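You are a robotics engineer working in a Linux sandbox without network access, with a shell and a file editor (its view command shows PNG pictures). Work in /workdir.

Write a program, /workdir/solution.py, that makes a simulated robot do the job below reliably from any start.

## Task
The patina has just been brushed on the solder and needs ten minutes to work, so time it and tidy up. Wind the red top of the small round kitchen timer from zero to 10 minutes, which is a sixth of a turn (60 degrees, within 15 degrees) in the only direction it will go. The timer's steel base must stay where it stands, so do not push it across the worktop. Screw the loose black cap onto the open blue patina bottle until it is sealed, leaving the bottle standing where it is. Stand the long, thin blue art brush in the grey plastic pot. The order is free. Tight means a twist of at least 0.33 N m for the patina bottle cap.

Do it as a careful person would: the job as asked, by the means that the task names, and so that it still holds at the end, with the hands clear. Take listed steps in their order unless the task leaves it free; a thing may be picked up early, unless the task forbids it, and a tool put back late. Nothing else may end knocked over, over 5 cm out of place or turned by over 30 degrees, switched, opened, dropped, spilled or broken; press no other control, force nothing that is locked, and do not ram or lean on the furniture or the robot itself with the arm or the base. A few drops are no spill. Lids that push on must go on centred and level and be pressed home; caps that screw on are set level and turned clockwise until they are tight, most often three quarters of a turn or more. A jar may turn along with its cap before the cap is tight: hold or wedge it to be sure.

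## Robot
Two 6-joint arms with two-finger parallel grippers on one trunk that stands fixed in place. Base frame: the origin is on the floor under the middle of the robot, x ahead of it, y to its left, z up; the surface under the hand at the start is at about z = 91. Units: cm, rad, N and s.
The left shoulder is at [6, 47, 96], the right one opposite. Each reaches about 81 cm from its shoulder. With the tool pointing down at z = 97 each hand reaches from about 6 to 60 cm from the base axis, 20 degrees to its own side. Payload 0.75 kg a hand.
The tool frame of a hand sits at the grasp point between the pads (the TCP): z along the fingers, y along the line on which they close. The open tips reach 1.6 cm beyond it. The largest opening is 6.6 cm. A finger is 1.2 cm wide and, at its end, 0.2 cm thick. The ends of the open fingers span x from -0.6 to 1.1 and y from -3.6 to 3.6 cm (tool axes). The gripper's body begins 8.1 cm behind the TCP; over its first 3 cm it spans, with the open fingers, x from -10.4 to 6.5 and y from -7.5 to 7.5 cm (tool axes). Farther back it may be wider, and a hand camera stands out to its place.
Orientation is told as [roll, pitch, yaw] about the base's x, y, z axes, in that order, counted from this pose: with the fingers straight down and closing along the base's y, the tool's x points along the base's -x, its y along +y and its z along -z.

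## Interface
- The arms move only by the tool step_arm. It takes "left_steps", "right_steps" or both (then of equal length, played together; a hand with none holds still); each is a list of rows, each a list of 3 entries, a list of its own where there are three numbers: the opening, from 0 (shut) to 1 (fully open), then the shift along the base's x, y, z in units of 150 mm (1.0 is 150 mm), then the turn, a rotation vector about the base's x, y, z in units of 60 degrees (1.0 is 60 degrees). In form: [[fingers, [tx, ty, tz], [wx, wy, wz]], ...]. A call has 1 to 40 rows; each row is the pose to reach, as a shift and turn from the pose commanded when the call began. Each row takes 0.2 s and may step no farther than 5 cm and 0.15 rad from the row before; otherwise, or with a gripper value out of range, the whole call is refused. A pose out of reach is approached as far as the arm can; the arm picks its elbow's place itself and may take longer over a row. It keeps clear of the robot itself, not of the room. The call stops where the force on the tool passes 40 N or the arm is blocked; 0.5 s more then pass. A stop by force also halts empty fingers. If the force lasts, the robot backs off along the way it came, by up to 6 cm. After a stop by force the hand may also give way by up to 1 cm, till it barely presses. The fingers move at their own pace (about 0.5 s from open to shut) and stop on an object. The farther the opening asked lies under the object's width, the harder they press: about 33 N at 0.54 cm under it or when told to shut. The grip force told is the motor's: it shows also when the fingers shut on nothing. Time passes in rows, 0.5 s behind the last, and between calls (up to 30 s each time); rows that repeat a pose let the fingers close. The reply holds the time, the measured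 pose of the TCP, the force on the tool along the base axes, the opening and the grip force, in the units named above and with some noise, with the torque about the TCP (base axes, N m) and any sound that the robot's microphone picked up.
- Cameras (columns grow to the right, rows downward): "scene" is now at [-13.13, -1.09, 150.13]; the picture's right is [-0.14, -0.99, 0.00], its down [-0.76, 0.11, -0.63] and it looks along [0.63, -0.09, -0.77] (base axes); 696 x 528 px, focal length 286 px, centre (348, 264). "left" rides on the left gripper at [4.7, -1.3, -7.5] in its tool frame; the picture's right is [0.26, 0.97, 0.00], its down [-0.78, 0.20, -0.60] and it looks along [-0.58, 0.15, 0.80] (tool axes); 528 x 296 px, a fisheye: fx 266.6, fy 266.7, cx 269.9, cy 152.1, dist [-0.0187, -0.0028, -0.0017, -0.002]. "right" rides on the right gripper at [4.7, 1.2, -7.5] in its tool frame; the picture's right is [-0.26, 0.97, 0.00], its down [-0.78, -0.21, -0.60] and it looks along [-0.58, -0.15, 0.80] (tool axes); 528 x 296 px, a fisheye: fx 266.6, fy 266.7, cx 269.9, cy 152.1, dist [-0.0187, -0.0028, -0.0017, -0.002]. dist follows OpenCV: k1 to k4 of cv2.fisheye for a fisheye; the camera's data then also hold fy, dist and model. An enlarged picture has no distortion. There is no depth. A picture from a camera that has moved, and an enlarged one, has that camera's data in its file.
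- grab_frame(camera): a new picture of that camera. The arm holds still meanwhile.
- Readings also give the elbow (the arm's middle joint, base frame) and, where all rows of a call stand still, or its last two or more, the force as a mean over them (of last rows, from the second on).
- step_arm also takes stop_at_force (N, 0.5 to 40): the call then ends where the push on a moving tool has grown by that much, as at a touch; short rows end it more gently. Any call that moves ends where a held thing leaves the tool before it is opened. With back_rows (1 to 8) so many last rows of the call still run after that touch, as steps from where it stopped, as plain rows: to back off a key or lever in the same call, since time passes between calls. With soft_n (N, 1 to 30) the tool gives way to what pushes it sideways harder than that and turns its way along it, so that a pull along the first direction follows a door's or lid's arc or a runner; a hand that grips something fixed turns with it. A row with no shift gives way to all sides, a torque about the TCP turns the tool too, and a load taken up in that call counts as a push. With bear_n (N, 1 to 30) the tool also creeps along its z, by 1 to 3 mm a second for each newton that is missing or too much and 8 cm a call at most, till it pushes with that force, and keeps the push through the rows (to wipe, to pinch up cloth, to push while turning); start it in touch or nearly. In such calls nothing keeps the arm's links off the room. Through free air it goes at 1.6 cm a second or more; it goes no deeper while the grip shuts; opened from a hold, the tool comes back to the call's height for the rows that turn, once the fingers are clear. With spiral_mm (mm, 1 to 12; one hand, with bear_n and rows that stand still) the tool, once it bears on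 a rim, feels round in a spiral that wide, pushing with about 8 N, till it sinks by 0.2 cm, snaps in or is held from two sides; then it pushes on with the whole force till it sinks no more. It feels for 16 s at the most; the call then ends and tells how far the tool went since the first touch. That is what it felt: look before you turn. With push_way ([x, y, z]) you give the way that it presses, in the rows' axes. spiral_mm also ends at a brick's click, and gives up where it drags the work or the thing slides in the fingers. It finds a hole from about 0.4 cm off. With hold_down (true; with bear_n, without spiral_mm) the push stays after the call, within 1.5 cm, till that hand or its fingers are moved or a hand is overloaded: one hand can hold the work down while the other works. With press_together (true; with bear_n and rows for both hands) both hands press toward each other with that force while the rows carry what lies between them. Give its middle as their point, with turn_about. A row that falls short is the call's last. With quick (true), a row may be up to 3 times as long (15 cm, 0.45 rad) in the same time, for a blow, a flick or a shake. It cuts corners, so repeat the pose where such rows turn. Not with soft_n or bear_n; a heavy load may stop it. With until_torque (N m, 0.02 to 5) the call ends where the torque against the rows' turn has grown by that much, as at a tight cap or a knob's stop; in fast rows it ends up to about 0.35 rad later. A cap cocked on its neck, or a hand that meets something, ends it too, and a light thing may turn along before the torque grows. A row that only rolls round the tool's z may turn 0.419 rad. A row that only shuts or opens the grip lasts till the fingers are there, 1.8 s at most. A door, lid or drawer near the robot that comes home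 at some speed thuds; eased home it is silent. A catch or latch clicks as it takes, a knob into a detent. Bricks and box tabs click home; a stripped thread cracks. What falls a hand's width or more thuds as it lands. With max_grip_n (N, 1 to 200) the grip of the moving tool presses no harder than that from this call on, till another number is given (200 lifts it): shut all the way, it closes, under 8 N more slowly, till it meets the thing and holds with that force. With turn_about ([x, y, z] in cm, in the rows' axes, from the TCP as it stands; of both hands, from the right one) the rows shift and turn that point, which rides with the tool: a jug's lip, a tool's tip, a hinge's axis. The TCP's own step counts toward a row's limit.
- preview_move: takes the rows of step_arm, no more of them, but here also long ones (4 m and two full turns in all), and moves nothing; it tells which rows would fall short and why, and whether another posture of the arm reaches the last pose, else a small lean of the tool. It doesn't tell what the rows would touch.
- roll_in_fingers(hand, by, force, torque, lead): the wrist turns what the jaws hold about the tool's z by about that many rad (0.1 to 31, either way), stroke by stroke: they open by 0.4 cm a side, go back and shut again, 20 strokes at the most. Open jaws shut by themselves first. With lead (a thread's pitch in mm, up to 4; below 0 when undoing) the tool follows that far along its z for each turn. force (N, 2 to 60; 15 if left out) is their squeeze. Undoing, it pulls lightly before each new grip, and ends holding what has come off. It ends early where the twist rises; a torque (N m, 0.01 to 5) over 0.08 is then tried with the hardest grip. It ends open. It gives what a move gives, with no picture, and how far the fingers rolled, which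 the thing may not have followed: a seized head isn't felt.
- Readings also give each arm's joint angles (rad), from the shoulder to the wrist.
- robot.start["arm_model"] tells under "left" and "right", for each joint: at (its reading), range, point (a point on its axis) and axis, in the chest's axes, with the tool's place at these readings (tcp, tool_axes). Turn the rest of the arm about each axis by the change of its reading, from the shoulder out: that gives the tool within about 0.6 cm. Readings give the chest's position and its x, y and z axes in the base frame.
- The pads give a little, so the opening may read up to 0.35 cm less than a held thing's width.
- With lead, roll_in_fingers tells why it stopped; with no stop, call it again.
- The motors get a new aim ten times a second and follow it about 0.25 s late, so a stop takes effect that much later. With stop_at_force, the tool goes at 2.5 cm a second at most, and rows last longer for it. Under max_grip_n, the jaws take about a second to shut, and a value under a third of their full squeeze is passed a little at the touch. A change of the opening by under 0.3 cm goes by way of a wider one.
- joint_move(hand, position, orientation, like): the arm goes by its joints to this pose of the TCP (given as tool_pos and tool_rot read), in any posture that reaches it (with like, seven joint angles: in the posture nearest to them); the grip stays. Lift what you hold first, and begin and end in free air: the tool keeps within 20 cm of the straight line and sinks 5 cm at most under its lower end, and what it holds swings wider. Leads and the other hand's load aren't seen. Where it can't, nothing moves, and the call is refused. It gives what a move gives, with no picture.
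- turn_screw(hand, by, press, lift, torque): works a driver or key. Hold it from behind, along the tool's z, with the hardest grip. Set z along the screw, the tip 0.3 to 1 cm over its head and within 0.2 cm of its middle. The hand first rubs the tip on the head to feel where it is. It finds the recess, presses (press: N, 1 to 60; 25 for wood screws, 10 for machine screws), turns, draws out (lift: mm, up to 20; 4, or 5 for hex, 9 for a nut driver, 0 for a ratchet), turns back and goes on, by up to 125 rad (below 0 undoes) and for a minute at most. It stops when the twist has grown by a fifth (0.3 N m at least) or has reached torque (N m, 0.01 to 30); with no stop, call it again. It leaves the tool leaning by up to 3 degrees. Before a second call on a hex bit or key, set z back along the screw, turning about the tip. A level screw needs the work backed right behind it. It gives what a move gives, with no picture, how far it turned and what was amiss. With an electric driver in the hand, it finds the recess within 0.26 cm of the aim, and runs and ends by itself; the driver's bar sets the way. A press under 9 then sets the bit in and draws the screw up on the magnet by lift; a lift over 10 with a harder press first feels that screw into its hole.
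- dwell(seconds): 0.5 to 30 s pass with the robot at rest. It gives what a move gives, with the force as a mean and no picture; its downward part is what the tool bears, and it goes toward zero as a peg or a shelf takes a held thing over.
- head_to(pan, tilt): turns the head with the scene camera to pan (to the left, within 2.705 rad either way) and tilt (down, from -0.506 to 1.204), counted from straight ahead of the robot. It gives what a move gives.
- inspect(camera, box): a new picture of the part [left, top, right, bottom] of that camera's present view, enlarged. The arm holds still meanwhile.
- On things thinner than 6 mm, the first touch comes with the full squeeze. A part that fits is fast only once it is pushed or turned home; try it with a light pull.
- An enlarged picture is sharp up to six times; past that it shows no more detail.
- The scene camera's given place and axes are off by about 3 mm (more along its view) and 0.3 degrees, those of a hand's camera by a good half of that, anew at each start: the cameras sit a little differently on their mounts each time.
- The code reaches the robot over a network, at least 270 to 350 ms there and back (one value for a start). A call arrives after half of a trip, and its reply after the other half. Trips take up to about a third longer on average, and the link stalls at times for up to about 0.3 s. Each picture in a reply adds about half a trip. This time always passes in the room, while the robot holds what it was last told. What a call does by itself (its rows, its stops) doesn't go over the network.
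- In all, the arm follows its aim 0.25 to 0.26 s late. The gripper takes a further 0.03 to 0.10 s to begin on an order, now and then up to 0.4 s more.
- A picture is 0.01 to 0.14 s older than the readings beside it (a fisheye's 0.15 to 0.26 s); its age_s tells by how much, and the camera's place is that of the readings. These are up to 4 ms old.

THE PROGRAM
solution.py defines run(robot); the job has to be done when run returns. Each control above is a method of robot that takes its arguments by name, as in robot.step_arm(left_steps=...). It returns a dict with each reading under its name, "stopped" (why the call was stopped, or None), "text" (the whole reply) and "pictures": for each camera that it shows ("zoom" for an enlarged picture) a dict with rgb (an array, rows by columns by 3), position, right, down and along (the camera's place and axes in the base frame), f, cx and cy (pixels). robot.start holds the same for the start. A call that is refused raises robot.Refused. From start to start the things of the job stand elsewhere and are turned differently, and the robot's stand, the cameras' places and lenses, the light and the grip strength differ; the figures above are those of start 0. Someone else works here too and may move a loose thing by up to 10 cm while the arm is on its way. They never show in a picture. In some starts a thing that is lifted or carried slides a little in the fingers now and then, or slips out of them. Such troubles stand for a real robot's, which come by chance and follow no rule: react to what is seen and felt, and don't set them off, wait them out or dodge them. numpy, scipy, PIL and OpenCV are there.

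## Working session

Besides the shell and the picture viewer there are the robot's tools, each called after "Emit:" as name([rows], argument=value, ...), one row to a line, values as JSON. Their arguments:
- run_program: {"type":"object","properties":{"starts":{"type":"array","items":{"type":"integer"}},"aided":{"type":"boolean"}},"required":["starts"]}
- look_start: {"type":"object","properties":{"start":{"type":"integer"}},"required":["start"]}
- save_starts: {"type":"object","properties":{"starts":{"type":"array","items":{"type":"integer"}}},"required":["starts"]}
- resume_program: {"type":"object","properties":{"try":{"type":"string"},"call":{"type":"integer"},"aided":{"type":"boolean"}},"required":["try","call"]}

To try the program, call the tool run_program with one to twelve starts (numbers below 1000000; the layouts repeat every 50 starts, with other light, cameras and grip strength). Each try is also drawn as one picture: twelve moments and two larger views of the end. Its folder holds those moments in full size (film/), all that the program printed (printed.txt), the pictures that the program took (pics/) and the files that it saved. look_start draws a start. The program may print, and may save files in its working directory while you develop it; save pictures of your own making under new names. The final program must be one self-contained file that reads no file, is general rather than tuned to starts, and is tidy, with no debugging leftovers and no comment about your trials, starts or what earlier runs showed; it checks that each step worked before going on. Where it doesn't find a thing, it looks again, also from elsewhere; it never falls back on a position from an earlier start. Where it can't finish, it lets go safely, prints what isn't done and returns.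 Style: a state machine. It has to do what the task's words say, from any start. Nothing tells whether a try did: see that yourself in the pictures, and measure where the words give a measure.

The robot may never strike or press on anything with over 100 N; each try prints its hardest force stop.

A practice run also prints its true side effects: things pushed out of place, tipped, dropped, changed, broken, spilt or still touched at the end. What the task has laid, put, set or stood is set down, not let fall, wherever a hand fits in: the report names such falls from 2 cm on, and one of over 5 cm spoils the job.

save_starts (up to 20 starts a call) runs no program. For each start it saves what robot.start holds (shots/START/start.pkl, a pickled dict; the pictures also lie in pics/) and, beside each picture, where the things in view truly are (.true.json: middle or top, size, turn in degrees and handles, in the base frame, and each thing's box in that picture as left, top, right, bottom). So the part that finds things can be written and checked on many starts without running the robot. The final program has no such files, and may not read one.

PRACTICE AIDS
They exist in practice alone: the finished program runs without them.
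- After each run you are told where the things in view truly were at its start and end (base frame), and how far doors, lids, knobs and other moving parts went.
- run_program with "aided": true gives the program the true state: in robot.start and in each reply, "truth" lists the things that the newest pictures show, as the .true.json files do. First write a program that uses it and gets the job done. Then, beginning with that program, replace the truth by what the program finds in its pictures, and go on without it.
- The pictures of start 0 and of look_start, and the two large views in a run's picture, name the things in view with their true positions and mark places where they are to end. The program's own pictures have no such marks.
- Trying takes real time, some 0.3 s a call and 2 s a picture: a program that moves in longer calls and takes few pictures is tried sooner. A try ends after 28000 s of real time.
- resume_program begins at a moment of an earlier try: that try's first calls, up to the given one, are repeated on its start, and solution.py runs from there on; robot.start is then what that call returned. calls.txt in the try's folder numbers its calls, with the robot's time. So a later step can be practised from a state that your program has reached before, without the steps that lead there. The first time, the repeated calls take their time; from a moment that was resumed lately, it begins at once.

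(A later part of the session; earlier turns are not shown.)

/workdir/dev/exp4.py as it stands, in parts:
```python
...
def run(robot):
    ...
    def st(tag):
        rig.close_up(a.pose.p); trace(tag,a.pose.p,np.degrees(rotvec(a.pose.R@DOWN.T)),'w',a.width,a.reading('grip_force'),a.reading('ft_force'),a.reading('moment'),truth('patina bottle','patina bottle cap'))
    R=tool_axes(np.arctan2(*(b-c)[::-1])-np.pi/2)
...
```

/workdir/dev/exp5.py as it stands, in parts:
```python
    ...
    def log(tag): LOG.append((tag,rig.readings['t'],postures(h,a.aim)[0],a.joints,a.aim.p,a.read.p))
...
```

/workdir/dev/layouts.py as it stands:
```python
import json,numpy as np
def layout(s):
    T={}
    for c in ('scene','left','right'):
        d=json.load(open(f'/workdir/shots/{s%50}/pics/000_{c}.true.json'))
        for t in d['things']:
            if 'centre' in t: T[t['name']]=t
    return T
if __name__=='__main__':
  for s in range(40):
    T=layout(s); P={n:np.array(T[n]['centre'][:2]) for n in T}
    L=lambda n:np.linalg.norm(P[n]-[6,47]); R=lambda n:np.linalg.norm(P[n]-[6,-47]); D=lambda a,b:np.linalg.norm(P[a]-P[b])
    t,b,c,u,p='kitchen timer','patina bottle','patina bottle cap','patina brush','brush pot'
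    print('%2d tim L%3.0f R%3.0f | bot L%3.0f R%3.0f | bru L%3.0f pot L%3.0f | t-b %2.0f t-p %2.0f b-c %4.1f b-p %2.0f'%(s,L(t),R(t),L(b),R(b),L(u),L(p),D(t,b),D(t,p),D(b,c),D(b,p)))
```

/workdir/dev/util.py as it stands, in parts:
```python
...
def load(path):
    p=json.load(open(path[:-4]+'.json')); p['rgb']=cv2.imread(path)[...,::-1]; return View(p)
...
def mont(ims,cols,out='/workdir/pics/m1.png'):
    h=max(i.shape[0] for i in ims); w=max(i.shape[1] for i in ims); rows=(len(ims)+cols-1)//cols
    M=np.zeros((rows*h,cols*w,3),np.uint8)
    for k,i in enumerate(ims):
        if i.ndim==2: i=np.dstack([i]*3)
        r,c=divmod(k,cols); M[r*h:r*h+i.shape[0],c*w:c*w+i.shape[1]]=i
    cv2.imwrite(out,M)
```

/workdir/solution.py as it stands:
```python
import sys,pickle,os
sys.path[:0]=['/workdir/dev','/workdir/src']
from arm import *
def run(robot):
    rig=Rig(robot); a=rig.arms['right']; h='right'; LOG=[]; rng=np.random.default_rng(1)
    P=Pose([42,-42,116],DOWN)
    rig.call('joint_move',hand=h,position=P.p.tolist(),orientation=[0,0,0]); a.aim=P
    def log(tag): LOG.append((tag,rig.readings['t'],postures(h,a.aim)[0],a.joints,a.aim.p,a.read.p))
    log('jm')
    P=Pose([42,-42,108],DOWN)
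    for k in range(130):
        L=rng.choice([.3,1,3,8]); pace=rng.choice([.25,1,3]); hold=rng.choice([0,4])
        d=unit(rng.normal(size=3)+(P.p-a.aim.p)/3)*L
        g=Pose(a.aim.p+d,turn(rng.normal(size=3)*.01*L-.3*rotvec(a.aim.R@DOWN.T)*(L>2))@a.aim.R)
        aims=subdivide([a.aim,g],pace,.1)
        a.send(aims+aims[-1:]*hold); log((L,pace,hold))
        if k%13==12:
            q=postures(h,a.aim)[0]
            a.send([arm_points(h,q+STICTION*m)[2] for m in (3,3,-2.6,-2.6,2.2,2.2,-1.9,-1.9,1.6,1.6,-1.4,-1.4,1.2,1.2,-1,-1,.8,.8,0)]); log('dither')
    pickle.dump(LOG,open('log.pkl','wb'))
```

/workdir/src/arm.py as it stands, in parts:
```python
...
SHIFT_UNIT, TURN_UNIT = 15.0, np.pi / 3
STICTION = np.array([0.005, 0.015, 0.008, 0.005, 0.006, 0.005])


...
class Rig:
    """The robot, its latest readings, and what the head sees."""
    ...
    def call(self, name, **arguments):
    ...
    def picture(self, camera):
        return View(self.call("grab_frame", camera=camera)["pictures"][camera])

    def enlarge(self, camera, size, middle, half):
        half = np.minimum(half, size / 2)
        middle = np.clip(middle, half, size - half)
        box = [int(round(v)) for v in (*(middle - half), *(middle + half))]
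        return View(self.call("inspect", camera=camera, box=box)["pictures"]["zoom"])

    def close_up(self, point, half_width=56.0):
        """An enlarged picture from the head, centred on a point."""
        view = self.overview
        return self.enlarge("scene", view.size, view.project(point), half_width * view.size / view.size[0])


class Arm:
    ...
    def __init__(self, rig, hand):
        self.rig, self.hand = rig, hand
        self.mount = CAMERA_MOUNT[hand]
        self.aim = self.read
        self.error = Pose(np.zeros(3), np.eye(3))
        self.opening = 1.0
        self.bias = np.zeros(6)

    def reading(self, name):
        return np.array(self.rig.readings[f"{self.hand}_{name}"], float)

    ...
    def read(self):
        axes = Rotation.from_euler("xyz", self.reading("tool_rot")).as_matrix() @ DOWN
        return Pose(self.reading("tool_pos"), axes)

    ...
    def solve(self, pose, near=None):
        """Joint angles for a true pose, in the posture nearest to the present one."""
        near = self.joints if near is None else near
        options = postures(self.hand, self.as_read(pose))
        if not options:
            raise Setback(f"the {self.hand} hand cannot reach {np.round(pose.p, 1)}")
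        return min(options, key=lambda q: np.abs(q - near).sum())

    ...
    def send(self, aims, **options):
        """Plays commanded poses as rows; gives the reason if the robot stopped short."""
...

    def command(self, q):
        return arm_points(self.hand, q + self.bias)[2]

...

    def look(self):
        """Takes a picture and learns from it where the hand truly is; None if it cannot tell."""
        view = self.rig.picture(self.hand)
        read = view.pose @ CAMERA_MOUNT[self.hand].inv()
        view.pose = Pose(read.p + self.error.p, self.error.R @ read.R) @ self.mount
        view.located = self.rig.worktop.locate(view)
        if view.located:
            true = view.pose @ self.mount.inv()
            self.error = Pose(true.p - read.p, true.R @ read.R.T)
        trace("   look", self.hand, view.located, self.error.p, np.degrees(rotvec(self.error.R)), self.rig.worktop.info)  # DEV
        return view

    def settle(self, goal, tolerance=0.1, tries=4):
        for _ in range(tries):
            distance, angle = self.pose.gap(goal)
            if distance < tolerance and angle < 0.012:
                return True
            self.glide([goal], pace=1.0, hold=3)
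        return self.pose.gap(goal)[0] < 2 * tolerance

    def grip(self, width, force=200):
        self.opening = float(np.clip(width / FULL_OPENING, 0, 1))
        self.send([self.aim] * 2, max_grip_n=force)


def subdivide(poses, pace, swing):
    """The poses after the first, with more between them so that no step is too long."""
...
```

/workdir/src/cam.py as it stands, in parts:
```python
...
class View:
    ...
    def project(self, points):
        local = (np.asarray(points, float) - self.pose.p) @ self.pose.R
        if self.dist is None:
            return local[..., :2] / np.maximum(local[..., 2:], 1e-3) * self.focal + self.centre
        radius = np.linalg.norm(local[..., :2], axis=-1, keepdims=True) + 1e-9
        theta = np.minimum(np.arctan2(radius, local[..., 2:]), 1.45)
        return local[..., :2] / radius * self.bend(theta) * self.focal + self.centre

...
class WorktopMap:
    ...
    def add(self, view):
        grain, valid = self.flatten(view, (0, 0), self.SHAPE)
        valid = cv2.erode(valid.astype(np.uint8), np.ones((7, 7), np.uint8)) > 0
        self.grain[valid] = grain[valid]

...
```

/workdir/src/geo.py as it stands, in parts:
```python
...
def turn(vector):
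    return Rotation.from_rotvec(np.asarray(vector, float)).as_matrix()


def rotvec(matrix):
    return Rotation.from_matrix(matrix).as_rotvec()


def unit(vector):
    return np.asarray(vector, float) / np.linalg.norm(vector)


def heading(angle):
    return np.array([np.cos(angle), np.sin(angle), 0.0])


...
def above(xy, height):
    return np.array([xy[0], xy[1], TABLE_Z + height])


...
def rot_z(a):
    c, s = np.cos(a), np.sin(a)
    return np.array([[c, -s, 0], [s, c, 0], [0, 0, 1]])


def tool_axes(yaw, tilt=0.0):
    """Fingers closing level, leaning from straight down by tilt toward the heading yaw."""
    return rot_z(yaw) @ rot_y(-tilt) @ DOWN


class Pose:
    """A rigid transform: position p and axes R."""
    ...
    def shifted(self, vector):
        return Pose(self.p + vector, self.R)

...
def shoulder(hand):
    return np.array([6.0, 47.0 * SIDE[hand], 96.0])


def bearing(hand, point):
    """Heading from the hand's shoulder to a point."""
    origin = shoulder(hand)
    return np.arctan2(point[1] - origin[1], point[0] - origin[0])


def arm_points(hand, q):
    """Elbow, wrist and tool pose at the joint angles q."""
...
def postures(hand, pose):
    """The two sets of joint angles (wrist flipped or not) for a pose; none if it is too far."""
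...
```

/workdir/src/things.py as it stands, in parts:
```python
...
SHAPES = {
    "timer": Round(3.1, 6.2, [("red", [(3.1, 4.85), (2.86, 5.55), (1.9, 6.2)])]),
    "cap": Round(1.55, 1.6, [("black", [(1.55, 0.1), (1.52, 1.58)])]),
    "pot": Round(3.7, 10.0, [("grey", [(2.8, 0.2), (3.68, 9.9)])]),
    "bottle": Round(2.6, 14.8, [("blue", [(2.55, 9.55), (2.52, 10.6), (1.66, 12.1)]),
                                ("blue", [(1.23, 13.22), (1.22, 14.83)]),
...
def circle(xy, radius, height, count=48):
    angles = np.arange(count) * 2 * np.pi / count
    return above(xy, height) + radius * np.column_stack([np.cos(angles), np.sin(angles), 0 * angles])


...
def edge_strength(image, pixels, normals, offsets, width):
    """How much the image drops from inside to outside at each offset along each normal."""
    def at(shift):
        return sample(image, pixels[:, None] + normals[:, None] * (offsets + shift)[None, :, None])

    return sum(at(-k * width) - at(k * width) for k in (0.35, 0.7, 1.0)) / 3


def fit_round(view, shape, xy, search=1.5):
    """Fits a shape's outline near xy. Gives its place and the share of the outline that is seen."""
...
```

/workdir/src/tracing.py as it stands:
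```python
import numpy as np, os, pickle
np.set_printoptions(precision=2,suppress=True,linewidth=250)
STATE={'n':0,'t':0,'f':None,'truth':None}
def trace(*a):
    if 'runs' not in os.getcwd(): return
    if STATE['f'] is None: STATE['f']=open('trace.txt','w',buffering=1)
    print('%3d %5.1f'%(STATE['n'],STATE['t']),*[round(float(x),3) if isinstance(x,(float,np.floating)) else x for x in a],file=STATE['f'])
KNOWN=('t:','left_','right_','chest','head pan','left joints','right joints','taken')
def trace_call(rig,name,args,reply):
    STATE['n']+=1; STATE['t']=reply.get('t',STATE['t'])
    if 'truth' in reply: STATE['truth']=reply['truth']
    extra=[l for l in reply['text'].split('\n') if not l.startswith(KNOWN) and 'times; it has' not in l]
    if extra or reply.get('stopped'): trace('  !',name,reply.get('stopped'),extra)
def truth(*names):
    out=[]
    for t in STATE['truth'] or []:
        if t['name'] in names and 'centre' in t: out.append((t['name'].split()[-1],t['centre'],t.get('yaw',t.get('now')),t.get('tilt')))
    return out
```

Emit:
run_program(starts=[5,13], aided=true)

```text
start 5: the program ran to its end; ended at 392 s after 152 calls; force stops 0; side effects: none; picture: runs/009_start5/film.png
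truly, at the start (base frame, cm): timer dial middle [27.6, 5.9, 95.8], turned to 0.0 degrees (shut 0.0, open 355.0); patina bottle middle [49.5, -6.8, 98.4], turned -45.0 degrees; patina brush middle [63.0, 38.5, 91.5], turned -2.0 degrees; brush pot top [41.8, 21.0, 91.4], turned -50.0 degrees; kitchen timer middle [27.6, 5.9, 92.7], turned 25.0 degrees; brush pot middle [41.8, 21.0, 96.0], turned -50.0 degrees; patina bottle cap middle [37.0, -25.0, 91.8], turned -90.0 degrees; heart suncatcher middle [54.3, 17.0, 91.2], turned -82.0 degrees; leaf suncatcher middle [56.9, 28.5, 91.2], turned -96.0 degrees; supply unit drawer middle [46.4, 13.0, 78.8], slid to 0.0 (shut 0.0, open 47.5)
truly, at the end (base frame, cm): timer dial middle [27.6, 5.9, 95.8], turned to 0.0 degrees (shut 0.0, open 355.0); patina bottle middle [49.5, -6.8, 98.4], turned -45.0 degrees; patina brush middle [63.0, 38.5, 91.5], turned -2.0 degrees; brush pot top [41.8, 21.0, 91.4], turned -50.0 degrees; kitchen timer middle [27.6, 5.9, 92.7], turned 25.0 degrees; bluebird suncatcher middle [66.3, -58.2, 92.3], turned -88.0 degrees; brush pot middle [41.8, 21.0, 96.0], turned -50.0 degrees; patina bottle cap middle [37.0, -25.0, 91.8], turned -90.0 degrees; stained paper towel middle [63.5, -25.5, 91.1], its own corners [[49.3, -14.5, 91.0], [49.9, -37.2, 91.1], [77.7, -36.5, 91.2], [77.1, -13.8, 91.1]], 100% lying open; towel unit drawer middle [46.4, -27.0, 78.8], slid to 0.0 (shut 0.0, open 47.5); heart suncatcher middle [54.3, 17.0, 91.2], turned -82.0 degrees; leaf suncatcher middle [56.9, 28.5, 91.2], turned -96.0 degrees; supply unit drawer middle [46.4, 13.0, 78.8], slid to 0.0 (shut 0.0, open 47.5)
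truly, parts that move: timer dial turns from 0 (shut) to 355 (open) degrees: 0 at the start, 0 to 0 on the way, 0 at the end; supply unit drawer slides from 0 (shut) to 475 (open) mm: 0 at the start, 0 to 0 on the way, 0 at the end; towel unit drawer slides from 0 (shut) to 475 (open) mm: 0 at the start, 0 to 0 on the way, 0 at the end; mixer tap spout turns from 0 (shut) to 60 (open) degrees: 0 at the start, 0 to 0 on the way, 0 at the end

start 13: the program ran to its end; ended at 391 s after 152 calls; force stops 0; side effects: none; picture: runs/009_start13/film.png
truly, at the start (base frame, cm): timer dial middle [28.2, 1.4, 95.8], turned to 0.0 degrees (shut 0.0, open 355.0); patina bottle middle [44.2, -6.2, 98.4], turned -170.0 degrees; patina brush middle [63.0, 38.5, 91.5], turned -2.0 degrees; brush pot top [43.5, 12.7, 91.4], turned -9.0 degrees; kitchen timer middle [28.2, 1.4, 92.7], turned -20.0 degrees; brush pot middle [43.5, 12.7, 96.0], turned -9.0 degrees; patina bottle cap middle [37.0, -25.0, 91.8], turned -90.0 degrees; heart suncatcher middle [54.3, 17.0, 91.2], turned -82.0 degrees; leaf suncatcher middle [56.9, 28.5, 91.2], turned -96.0 degrees; supply unit drawer middle [46.4, 13.0, 78.8], slid to 0.0 (shut 0.0, open 47.5); bluebird suncatcher middle [66.3, -58.2, 92.3], turned -88.0 degrees
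truly, at the end (base frame, cm): timer dial middle [28.2, 1.4, 95.8], turned to 0.0 degrees (shut 0.0, open 355.0); patina bottle middle [44.2, -6.2, 98.4], turned -170.0 degrees; patina brush middle [63.0, 38.5, 91.5], turned -2.0 degrees; brush pot top [43.5, 12.7, 91.4], turned -9.0 degrees; kitchen timer middle [28.2, 1.4, 92.7], turned -20.0 degrees; brush pot middle [43.5, 12.7, 96.0], turned -9.0 degrees; bluebird suncatcher middle [66.3, -58.2, 92.3], turned -88.0 degrees; patina bottle cap middle [37.0, -25.0, 91.8], turned -90.0 degrees; stained paper towel middle [63.5, -25.5, 91.1], its own corners [[49.3, -14.5, 91.0], [49.9, -37.2, 91.1], [77.7, -36.5, 91.2], [77.1, -13.8, 91.1]], 100% lying open; towel unit drawer middle [46.4, -27.0, 78.8], slid to 0.0 (shut 0.0, open 47.5); heart suncatcher middle [54.3, 17.0, 91.2], turned -82.0 degrees; mixer tap spout middle [70.2, -77.5, 118.8], turned to 0.0 degrees (shut 0.0, open 60.0); leaf suncatcher middle [56.9, 28.5, 91.2], turned -96.0 degrees; supply unit drawer middle [46.4, 13.0, 78.8], slid to 0.0 (shut 0.0, open 47.5)
truly, parts that move: timer dial turns from 0 (shut) to 355 (open) degrees: 0 at the start, 0 to 0 on the way, 0 at the end; supply unit drawer slides from 0 (shut) to 475 (open) mm: 0 at the start, 0 to 0 on the way, 0 at the end; towel unit drawer slides from 0 (shut) to 475 (open) mm: 0 at the start, 0 to 0 on the way, 0 at the end; mixer tap spout turns from 0 (shut) to 60 (open) degrees: 0 at the start, 0 to 0 on the way, 0 at the end
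```

```bash
cd /workdir/dev; cat > t.py <<'E'
from util import *
ims=[]
for f in sorted(glob.glob('../runs/*/log.pkl'))[-2:]:
    L=pickle.load(open(f,'rb'))
    for l in L:
        if l[0] in('jm','dither'): print(l[0],((l[3]-l[2])*1000).round().astype(int),l[5]-l[4])
    for j in range(6):
        im=np.full((400,320,3),255,np.uint8); cv2.line(im,(160,0),(160,400),(0,0,0)); 
        for e in range(-40,41,10): cv2.line(im,(0,200-5*e),(316,200-5*e),(0,0,0) if e==0 else (210,210,210))
        for a,b in zip(L,L[1:]):
            if isinstance(b[0],str): continue
            x=(b[2]-a[3])[j]*1000; y=(b[3]-b[2])[j]*1000
            cv2.circle(im,(int(160+np.arcsinh(x/8)*34),int(200-5*y)),3,{.25:(255,0,0),1:(0,160,0),3:(0,0,255)}[b[0][1]],-1 if b[0][2] else 1)
        ims.append(im)
mont(ims,6)
E
python3 t.py
```

```text
jm [-2  0 17 -2 -4 -5] [-0.07 -0.10 -0.46]
dither [ 0 17 11  5  0 -6] [ 0.01  0.06 -1.03]
dither [-2 21 -1  1  4 -3] [ 0.18  0.01 -0.70]
dither [  2  13  12   2   1   2] [-0.15  0.13 -0.80]
dither [-3 28  8 -2  1 -3] [ 0.25 -0.16 -1.28]
dither [ 5 18  9  0 -1  3] [ 0.04  0.18 -0.90]
dither [ 1 18  2  3  5 -3] [ 0.13  0.11 -0.75]
dither [  3  11  11   1   0   1] [-0.16  0.09 -0.83]
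dither [-1 13  8  6 -2 -2] [-0.09  0.01 -0.67]
dither [-5 25  0  4  6 -1] [ 0.34 -0.12 -0.98]
dither [ 0 21  7 -1  2  2] [ 0.02 -0.01 -1.00]
jm [ 5 36 -4  0  5  7] [ 0.61  0.27 -1.25]
dither [ 0 19  2  5  2 -2] [ 0.12  0.09 -0.81]
dither [ 0 16  7  3  1 -1] [ 0.00  0.06 -0.75]
dither [  1  16   7   0   5   0] [-0.05  0.04 -0.77]
dither [  1  19  10   0   0   3] [ 0.11  0.01 -1.01]
dither [  2  16   9   2   0   3] [ 0.01  0.12 -0.89]
dither [ 3 17  2  3  4 -3] [ 0.06  0.18 -0.64]
dither [ 0 22  3  2  3 -4] [ 0.06  0.03 -0.97]
dither [  1  13   2   7   3   0] [-0.10  0.10 -0.53]
dither [-3 19  4 -1  3 -2] [ 0.24 -0.12 -0.88]
dither [-2 16  2  4  2 -3] [ 0.06  0.02 -0.74]
```

View /workdir/pics/m1.png

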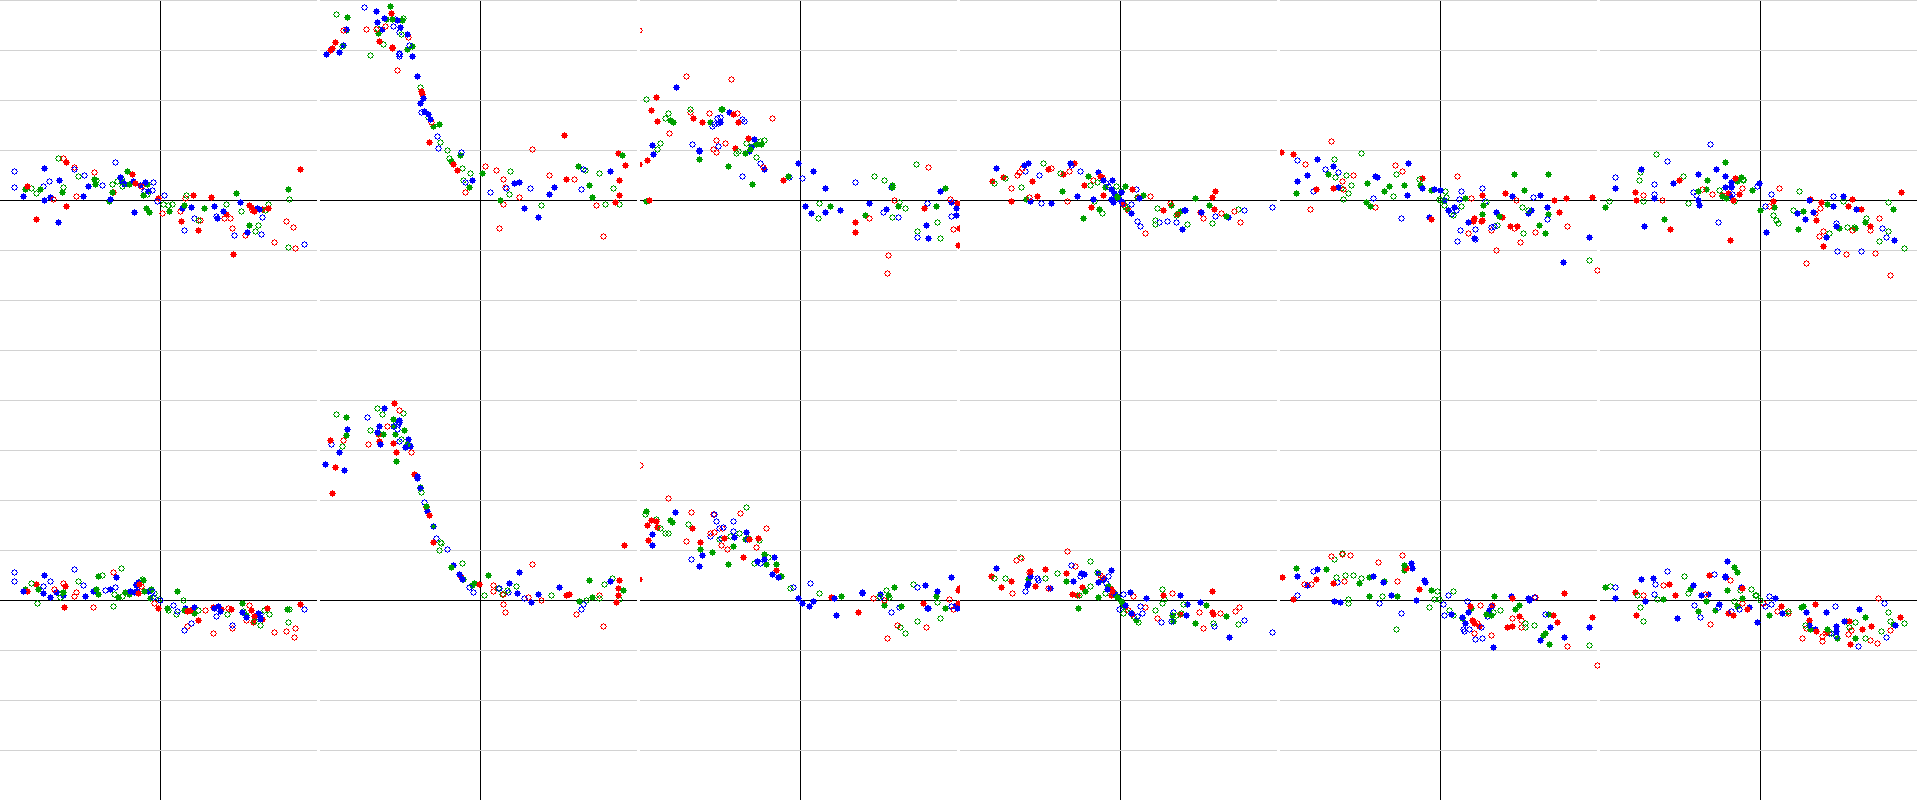

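```bash
cd /workdir; cat > dev/exp5.py <<'E'
import sys,pickle,os
sys.path[:0]=['/workdir/dev','/workdir/src']
from arm import *
def run(robot):
    rig=Rig(robot); LOG=[]; rng=np.random.default_rng(1)
    for h in SIDE:
        P=Pose([25,55*SIDE[h],120],DOWN); t=rig.readings['t']
        rig.call('joint_move',hand=h,position=P.p.tolist(),orientation=[0,0,0]); rig.arms[h].aim=P; trace('jm',rig.readings['t']-t)
    for h in SIDE:
        a=rig.arms[h]; az=-.5*SIDE[h]
        for r,z,tilt in ((22,116,0),(35,116,0),(46,114,0),(58,114,.6),(50,114,1.3),(68,118,1.1)):
            P=Pose(above(shoulder(h)+r*heading(az),z-91),tool_axes(az,tilt)); q0=postures(h,P)[0]
            if abs(q0[3])>2: q0=postures(h,P)[1]
            a.send([P])
            for k in range(8):
                q=q0+(.04+.03*rng.random(6))*(-1)**k*np.array([1,1,-1,1,-1,1]); b=a.joints
                a.send(subdivide([a.aim,arm_points(h,q)[2]],1.5,.1)+[arm_points(h,q)[2]]*2); LOG.append((h,r,tilt,b,q,a.joints))
        a.send([Pose([25,55*SIDE[h],120],DOWN)])
    pickle.dump(LOG,open('log2.pkl','wb'))
    def probe(tag):
        trace(tag,'read',a.read.p,'aim',a.aim.p,a.reading('ft_force'))
        g=a.aim.shifted([0,0,6]); a.send([g]); q=postures(h,g)[0]
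        a.send([arm_points(h,q+STICTION*m)[2] for m in (3,3,-2.6,-2.6,2.2,2.2,-1.9,-1.9,1.6,1.6,-1.4,-1.4,1.2,1.2,-1,-1,.8,.8,0)])
        trace('  dither',a.read.p-a.aim.p,np.degrees(rotvec(a.read.R@a.aim.R.T)),(a.joints-q)*1000)
    def reset():
        P=Pose([42,-38,96],DOWN); t=rig.readings['t']; rig.call('joint_move',hand=h,position=P.p.tolist(),orientation=[0,0,0]); a.aim=P; trace('jm',rig.readings['t']-t)
    a.send([Pose([42,-38,112],DOWN)])
    reset(); probe('plain')
    reset(); a.send(subdivide([a.aim,a.aim.shifted([0,0,-6])],.3,1),stop_at_force=15); probe('force')
    reset(); a.send(subdivide([a.aim,a.aim.shifted([0,0,-2.5])],.3,1))
    for i in range(8):
        a.send([a.aim.shifted([0,0,-.5])]*3); trace('press',a.aim.p,a.read.p,a.reading('ft_force'))
    reset(); a.send(subdivide([a.aim,a.aim.shifted([0,0,-2.5])],.3,1)); a.send([a.aim]*15,bear_n=15); probe('bear')
E
cp dev/exp5.py solution.py
```

```text
(no output)
```

Emit:
run_program(starts=[13], aided=true)

```text
start 13: the program ran to its end; ended at 314 s after 135 calls; force stops 1, the hardest at 49 N; side effects: none; picture: runs/010_start13/film.png
truly, at the start (base frame, cm): timer dial middle [28.2, 1.4, 95.8], turned to 0.0 degrees (shut 0.0, open 355.0); patina bottle middle [44.2, -6.2, 98.4], turned -170.0 degrees; patina brush middle [63.0, 38.5, 91.5], turned -2.0 degrees; brush pot top [43.5, 12.7, 91.4], turned -9.0 degrees; kitchen timer middle [28.2, 1.4, 92.7], turned -20.0 degrees; brush pot middle [43.5, 12.7, 96.0], turned -9.0 degrees; patina bottle cap middle [37.0, -25.0, 91.8], turned -90.0 degrees; heart suncatcher middle [54.3, 17.0, 91.2], turned -82.0 degrees; leaf suncatcher middle [56.9, 28.5, 91.2], turned -96.0 degrees; supply unit drawer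 middle [46.4, 13.0, 78.8], slid to 0.0 (shut 0.0, open 47.5); bluebird suncatcher middle [66.3, -58.2, 92.3], turned -88.0 degrees
truly, at the end (base frame, cm): timer dial middle [28.2, 1.4, 95.8], turned to 0.0 degrees (shut 0.0, open 355.0); patina bottle middle [44.2, -6.2, 98.4], turned -170.0 degrees; patina brush middle [63.0, 38.5, 91.5], turned -2.0 degrees; brush pot top [43.5, 12.7, 91.4], turned -9.0 degrees; kitchen timer middle [28.2, 1.4, 92.7], turned -20.0 degrees; patina bottle cap middle [37.0, -25.0, 91.8], turned -90.0 degrees; towel unit drawer middle [46.4, -27.0, 78.8], slid to 0.0 (shut 0.0, open 47.5); stained paper towel middle [63.5, -25.5, 91.1], its own corners [[49.3, -14.5, 91.0], [49.9, -37.2, 91.1], [77.7, -36.5, 91.2], [77.1, -13.8, 91.1]], 100% lying open; bluebird suncatcher middle [66.3, -58.2, 92.3], turned -88.0 degrees; grinder switch middle [50.9, 74.4, 95.7], turned to -7.0 degrees (shut -7.0, open 7.0); shop towel middle [86.1, -36.4, 91.9], its own corners [[79.1, -28.6, 91.6], [79.6, -44.8, 92.2], [93.4, -42.6, 93.7], [93.1, -29.0, 92.5]], 82% lying open
truly, parts that move: timer dial turns from 0 (shut) to 355 (open) degrees: 0 at the start, 0 to 0 on the way, 0 at the end; supply unit drawer slides from 0 (shut) to 475 (open) mm: 0 at the start, 0 to 0 on the way, 0 at the end; grinder switch turns from -7 (shut) to 7 (open) degrees: -7 at the start, -7 to -7 on the way, -7 at the end; spray trigger turns from 0 (shut) to 20 (open) degrees: -0 at the start, -0 to -0 on the way, -0 at the end; towel unit drawer slides from 0 (shut) to 475 (open) mm: 0 at the start, 0 to 0 on the way, 0 at the end
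```

```bash
cd /workdir/dev; cat $(ls -d ../runs/*/ | tail -1)trace.txt | cut -c1-300; cat > t.py <<'E'
from util import *
L=pickle.load(open(sorted(glob.glob('../runs/*/log2.pkl'))[-1],'rb'))
for i in range(0,len(L),8):
    G=L[i+1:i+8]; S=np.array([np.sign(l[4]-l[3]) for l in G]); E=np.array([l[5]-l[4] for l in G])*1000
    e,w,t=arm_points(G[0][0],G[0][4]); r=[round(np.linalg.norm((x-shoulder(G[0][0]))[:2])) for x in (e,w,t.p)]
    print(G[0][0][0],r,'neg',((E*(S<0)).sum(0)/(S<0).sum(0)).round().astype(int),'pos',((E*(S>0)).sum(0)/(S>0).sum(0)).round().astype(int))
E
python3 t.py
```

```text
  1   2.5 jm 2.5
  2   4.0 jm 1.5
114 266.8 jm 1.6
114 266.8 plain read [ 41.98 -37.93  96.03] aim [ 42. -38.  96.] [1.6 0.9 5.5]
116 273.2   dither [-0.08  0.15 -0.68] [-0.23  1.38 -0.17] [ 3.02 18.57  0.37  2.    7.47  5.02]
117 274.5 jm 1.3
118 278.3   ! step_arm stopped in row 15 (right hand): the force on the tool changed by as much as was asked; the commanded pose now lies on the row's line, as far along as the tool got ["stopped in row 15 (right hand): the force on the tool changed by as much as was asked; the commanded pose now li
118 278.3 force read [ 41.86 -38.    92.67] aim [ 41.86 -38.    92.67] [-7.8 -1.5 -2.6]
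120 284.5   dither [ 0.03 -0.06 -0.33] [-0.17  1.2   0.29] [ -2.28  17.14 -10.31   2.73  14.23  -9.44]
121 285.7 jm 1.2
123 289.9 press [ 42. -38.  93.] [ 41.96 -38.    92.89] [ 2.4 -0.4  6.1]
124 291.3 press [ 42.  -38.   92.5] [ 42.01 -38.02  92.63] [ 4.   1.9 15.2]
125 292.8 press [ 42. -38.  92.] [ 42.08 -37.99  92.61] [ 1.3  0.7 24. ]
126 294.2 press [ 42.  -38.   91.5] [ 42.09 -38.    92.59] [-0.9  0.9 31.5]
127 295.6 press [ 42. -38.  91.] [ 42.11 -38.    92.58] [-1.5  1.  40.5]
128 296.8   ! step_arm stopped in row 2 (right hand): the force on the tool passed its limit at 49 N (the readings are from after the stop); the commanded pose is now the measured one ['stops so far: 1, the hardest at 49 N', 'stopped in row 2 (right hand): the force on the tool passed its limit at 4
128 296.8 press [ 42.07 -37.99  92.69] [ 42.07 -37.99  92.69] [-4.2 -0.1  3.1]
129 298.3   ! step_arm None ['stops so far: 1, the hardest at 49 N']
129 298.3 press [ 42.07 -37.99  92.19] [ 42.1  -37.98  92.68] [ 0.3  0.9 12.3]
130 299.7   ! step_arm None ['stops so far: 1, the hardest at 49 N']
130 299.7 press [ 42.07 -37.99  91.69] [ 42.15 -37.98  92.63] [-0.8  1.5 22.2]
131 300.9   ! joint_move None ['stops so far: 1, the hardest at 49 N']
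131 300.9 jm 1.2
132 303.6   ! step_arm None ['stops so far: 1, the hardest at 49 N']
133 307.5   ! step_arm None ['stops so far: 1, the hardest at 49 N']
133 307.5 bear read [ 42.06 -38.04  92.61] aim [ 42.  -38.   93.5] [-4.8  0.5 18.6]
134 308.7   ! step_arm None ['stops so far: 1, the hardest at 49 N']
135 313.8   ! step_arm None ['stops so far: 1, the hardest at 49 N']
135 313.8   dither [-0.32  0.   -2.42] [-0.29  1.72  0.12] [  1.02  29.11  46.76   3.   -44.46  -1.98]
l [8, 20, 19] neg [  0  22  13   4   4   0] pos [ 0 -1 -3 -2 -3 -1]
l [5, 34, 32] neg [  2  35   6   2   7   0] pos [-1  6 -6 -3 -1 -2]
l [18, 45, 43] neg [ 2 36 -5  1 10  2] pos [ -2  14  12  -1 -11  -3]
l [17, 45, 56] neg [  3  45  13   2   2   4] pos [-2  5  4 -2  1 -4]
l [0, 29, 48] neg [  3  34  18 -13   7  12] pos [-2 -2 -2  4  1 -5]
l [21, 49, 66] neg [ 1 56 23  7  0 -1] pos [-2  1 -7 -1  6 -4]
r [8, 20, 19] neg [  2  14  11   4   6   2] pos [ 3  0  2 -5 -4  1]
r [5, 34, 32] neg [  7  30  17   1   2   5] pos [ 0  2  0 -3 -5  0]
r [18, 44, 44] neg [  0  37   9   4   5   0] pos [-2  5  9 -1 -5 -4]
r [17, 45, 56] neg [ 2 43 18  4 -2  3] pos [-3  5  3  1 -2 -5]
r [0, 29, 48] neg [ 2 28 20  3  7 -5] pos [ -3   0   6  10  -6 -14]
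r [20, 49, 66] neg [  2  42  25   1   0   1] pos [-1  3 17 -6 -5  1]
```

```bash
cd /workdir; python3 - <<'E'
s=open('src/arm.py').read()
s=s.replace('STICTION = np.array([0.005, 0.015, 0.008, 0.005, 0.006, 0.005])\n','''JOINT_STIFFNESS = np.array([400.0, 450.0, 400.0, 150.0, 150.0, 60.0])
''')
s=s.replace('''        self.bias = np.zeros(6)
''','''        self.learnt = np.zeros((2, 6))
        self.sense = np.zeros(6)
''')
a=s.index('    def command(self, q):'); b=s.index('    def look(self):')
s=s[:a]+'''    def command(self, q, sense=0.0, press=0.0):
        """The pose to command so that joints turning in this sense stop at q, bearing down so hard."""
        elbow, wrist, tool = arm_points(self.hand, q)
        outward = heading(-SIDE[self.hand] * q[0])
        r_elbow, r_wrist, r_tool = [(p - shoulder(self.hand)) @ outward for p in (elbow, wrist, tool.p)]
        backward = [3, 6 + 0.45 * r_wrist + 0.3 * r_tool, 6 + 0.3 * (r_tool - r_elbow), 3, 4, 2]
        trail = np.array([backward, [-2, 2, 0, -2, -3, -3]]) / 1000 + self.learnt
        share = (1 + sense) / 2
        q_aim = q - (1 - share) * trail[0] - share * trail[1]
        if press:
            lever = np.array([arm_points(self.hand, q + step)[2].p[2] - tool.p[2] for step in np.eye(6) * 0.01])
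            q_aim = q_aim - press * lever / JOINT_STIFFNESS
        return arm_points(self.hand, q_aim)[2]

    def follow(self, path, hold=1, press=0.0, **options):
        """Goes through joint angles, leading each joint by what its friction holds it back."""
        aims, last, sense = [], self.joints, np.zeros(6)
        for q in path:
            moving = np.abs(q - last) > 0.0012
            sense = np.where(moving, np.sign(q - last), sense)
            last = np.where(moving, q, last)
            aims.append(self.command(q, sense, press))
        self.sense = sense
        return self.send(aims + aims[-1:] * hold + [self.command(path[-1], 0.0, press)], **options)

    def glide(self, goals, pace=3.0, swing=0.11, free=True, **options):
        """Goes in straight lines through true poses, pace cm and swing rad a row."""
        path, q = [], self.joints
        for pose in subdivide([self.pose] + list(goals), pace, swing):
            q = self.solve(pose, q)
            path.append(q)
        stopped = self.follow(path, **options)
        trace("   glide", self.hand, np.round((self.joints - q) * 1000).astype(int), self.sense.astype(int), self.pose.p - goals[-1].p)  # DEV
        if free and not stopped and pace <= 1.5:
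            miss = np.clip(self.joints - q, -0.008, 0.008)
            self.learnt += 0.35 * miss * np.array([self.sense < 0, self.sense > 0])
        return stopped

'''+s[b:]
open('src/arm.py','w').write(s)
E
cat >> src/things.py <<'E'

def fit_held_cap(view, guess, closing_axis):
    """Fits the pose of the cap (origin under its middle) that is held across the closing axis."""
    image = cv2.GaussianBlur(np.log(view.rgb.astype(np.float32) + 25), (0, 0), 1.0)
    angles = np.arange(72) * np.pi / 36
    spokes = np.column_stack([np.cos(angles), np.sin(angles), 0 * angles])
    sight = unit(guess(EZ) - view.pose.p)
    near = spokes @ unit((guess.R.T @ -sight) * (1, 1, 0)) > 0.6
    model = np.vstack([1.52 * spokes + 1.57 * EZ, 1.55 * spokes[near] + 0.03 * EZ])
    along = np.cross(EZ, np.vstack([spokes, spokes[near]]))
    across = np.cross(sight, closing_axis)
    per_cm = view.focal[0] / np.linalg.norm(guess(EZ) - view.pose.p)

    def moved(pose, x):
        axes = turn(closing_axis * x[3]) @ pose.R
        return Pose(pose(EZ) + x[0] * across + x[1] * closing_axis + x[2] * sight - axes[:, 2], axes)

    pose = guess
    for reach, counts in (((0.9, 0.45, 0.6, 0.0), (37, 19, 7, 1)), ((0.08, 0.06, 0.3, 0.2), (9, 7, 9, 11)),
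                          ((0.03, 0.02, 0.12, 0.06), (9, 7, 9, 9))):
        shifts = np.stack(np.meshgrid(*[np.linspace(-r, r, n) for r, n in zip(reach, counts)]), -1).reshape(-1, 4)
        pixels = view.project(pose(model))
        normals = (view.project(pose(model + 0.02 * along)) - pixels)[:, ::-1] * (1, -1)
        normals /= np.linalg.norm(normals, axis=1, keepdims=True)
        slope = np.column_stack([np.sum((view.project(moved(pose, step)(model)) - pixels) * normals, axis=1)
                                 for step in np.eye(4) * 0.02]) / 0.02
        wanted = slope @ shifts.T
        offsets = np.linspace(-1, 1, 201) * np.abs(wanted).max()
        width = max(0.045, reach[0] / 12) * per_cm
        strength = np.linalg.norm(edge_strength(image, pixels, normals, offsets, width), axis=-1)
        index = np.round(wanted / (offsets[1] - offsets[0])).astype(int) + 100
        scores = np.take_along_axis(np.sqrt(strength), index, axis=1)
        best = np.argmax(scores.sum(axis=0))
        pose = moved(pose, shifts[best])
    return pose, float(np.mean(scores[:, best] > 0.4))

E
cat > dev/exp6.py <<'E'
import sys,pickle,os
sys.path[:0]=['/workdir/dev','/workdir/src']
from arm import *
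from tracing import truth
from layouts import layout
N={'timer':'kitchen timer','bottle':'patina bottle','cap':'patina bottle cap','pot':'brush pot'}
def setup(robot):
    start=int(os.getcwd().split('start')[-1]); T=layout(start)
    rig=Rig(robot); rig.worktop.info=None
    for h,a in rig.arms.items():
        P=Pose([25,55*SIDE[h],120],DOWN); rig.call('joint_move',hand=h,position=P.p.tolist(),orientation=[0,0,0]); a.aim=P
    rig.call('head_to',pan=0,tilt=0.8); rig.overview=rig.picture('scene')
    for P in ([42,30,91],[42,0,91],[42,-28,91],[68,33,91]): rig.worktop.add(rig.close_up(P,rig.overview.focal[0]*.28))
    X={n:fit_round(rig.close_up(T[N[n]]['centre']),SHAPES[n],T[N[n]]['centre'])[0] for n in N}
    return rig,X
def run(robot):
    rig,X=setup(robot); a=rig.arms['right']; c=X['cap']; b=X['bottle']
    def st(tag):
        rig.close_up(a.pose.p); trace(tag,a.pose.p,np.degrees(Rotation.from_matrix(a.pose.R@DOWN.T).as_euler('xyz')),'w',a.width,a.reading('ft_force'),a.reading('moment'),truth('patina bottle','patina bottle cap'))
    def held(H):
        v=rig.enlarge('right',np.array([528,296]),np.array([270,125]),np.array([100,100])); v.pose=a.mount
        G,q=fit_held_cap(v,H,EY); trace('held',G.p,np.degrees(rotvec(G.R@DOWN)),q); v.pose=a.pose@a.mount; return G,v
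    R=tool_axes(np.arctan2(*(b-c)[::-1])-np.pi/2)
    a.glide([Pose(above(c,22),R)]); a.look()
    a.opening=.8
    a.glide([Pose(above(c,6),R)],pace=1.5); v=a.look(); trace('cap',c,fit_round(v,SHAPES['cap'],c))
    c2=c-R[:2,0]*.25
    a.settle(Pose(above(c2,4),R))
    g=Pose(above(c2,1.85),R); a.glide([g],pace=.7,hold=3); a.look(); a.settle(g); st('before')
    H=a.pose.inv()@Pose(above(c,0),R@DOWN); trace('H',H.p); held(H)
    a.grip(0); st('gripped'); a.look(); held(H)
    a.glide([Pose(above(c,21),R)],pace=2); a.look(); st('lifted'); H,v=held(H)
    R=rot_z(bearing('right',b)+.5); H=Pose(H.p,DOWN)
    G=lambda z,ang=0:Pose(above(b,z),rot_z(ang)@R)@H.inv()
    a.glide([G(19)]); a.look()
    a.glide([G(16)],pace=1,hold=3); a.look(); _,v=held(H); b2=fit_round(v,SHAPES['bottle'],b,.6); trace('bottle',b,b2); b=b2[0]
    a.settle(G(15.15),.06,6); st('over')
    for z in (14.5,14.1,13.7):
        a.glide([G(z)],pace=.2,hold=3,free=False); st('down %.1f'%z)
    z=(a.pose@H).p[2]-91
    for k in range(1,8):
        a.glide([G(z-.1-k*.02,-.48*k)],free=False,press=5); st('turn %d'%k)
    a.look()
    for k in range(2):
        rig.call('roll_in_fingers',hand='right',by=6,force=40,torque=0.45,lead=3); st('roll')
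E
cp dev/exp6.py solution.py
```

```text
(no output)
```

Emit:
run_program(starts=[1], aided=true)

```text
start 1: the program ran to its end; ended at 175 s after 67 calls; force stops 0; side effects: patina bottle/cap is still touched; picture: runs/011_start1/film.png
truly, at the start (base frame, cm): timer dial middle [43.3, 1.8, 95.8], turned to 0.0 degrees (shut 0.0, open 355.0); patina bottle middle [30.4, -15.2, 98.4], turned 90.0 degrees; patina brush middle [56.1, 40.3, 91.5], turned 178.0 degrees; brush pot top [33.9, 34.5, 91.4], turned 90.0 degrees; kitchen timer middle [43.3, 1.8, 92.7], turned -168.0 degrees; brush pot middle [33.9, 34.5, 96.0], turned 90.0 degrees; patina bottle cap middle [37.0, -25.0, 91.8], turned -90.0 degrees; heart suncatcher middle [54.3, 17.0, 91.2], turned -82.0 degrees; leaf suncatcher middle [56.9, 28.4, 91.2], turned -96.0 degrees; supply unit drawer middle [46.4, 13.0, 78.8], slid to 0.0 (shut 0.0, open 47.5)
truly, at the end (base frame, cm): timer dial middle [43.3, 1.8, 95.8], turned to 0.0 degrees (shut 0.0, open 355.0); patina bottle middle [30.1, -15.4, 98.4], turned -86.0 degrees; patina brush middle [56.1, 40.3, 91.5], turned 178.0 degrees; brush pot top [33.9, 34.5, 91.4], turned 90.0 degrees; kitchen timer middle [43.3, 1.8, 92.7], turned -168.0 degrees; patina bottle cap middle [30.3, -15.5, 105.6], turned 20.0 degrees; brush pot middle [33.9, 34.5, 96.0], turned 90.0 degrees; towel unit drawer middle [46.4, -27.0, 78.8], slid to 0.0 (shut 0.0, open 47.5); stained paper towel middle [63.5, -25.5, 91.1], its own corners [[49.3, -14.5, 91.0], [49.9, -37.2, 91.1], [77.7, -36.5, 91.2], [77.1, -13.8, 91.1]], 100% lying open; grinder switch middle [50.9, 74.4, 95.7], turned to -7.0 degrees (shut -7.0, open 7.0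); supply unit drawer middle [46.4, 13.0, 78.8], slid to 0.0 (shut 0.0, open 47.5); heart suncatcher middle [54.3, 17.0, 91.2], turned -82.0 degrees
truly, parts that move: timer dial turns from 0 (shut) to 355 (open) degrees: 0 at the start, 0 to 0 on the way, 0 at the end; supply unit drawer slides from 0 (shut) to 475 (open) mm: 0 at the start, 0 to 0 on the way, 0 at the end; grinder switch turns from -7 (shut) to 7 (open) degrees: -7 at the start, -7 to -7 on the way, -7 at the end; towel unit drawer slides from 0 (shut) to 475 (open) mm: 0 at the start, 0 to 0 on the way, 0 at the end
```

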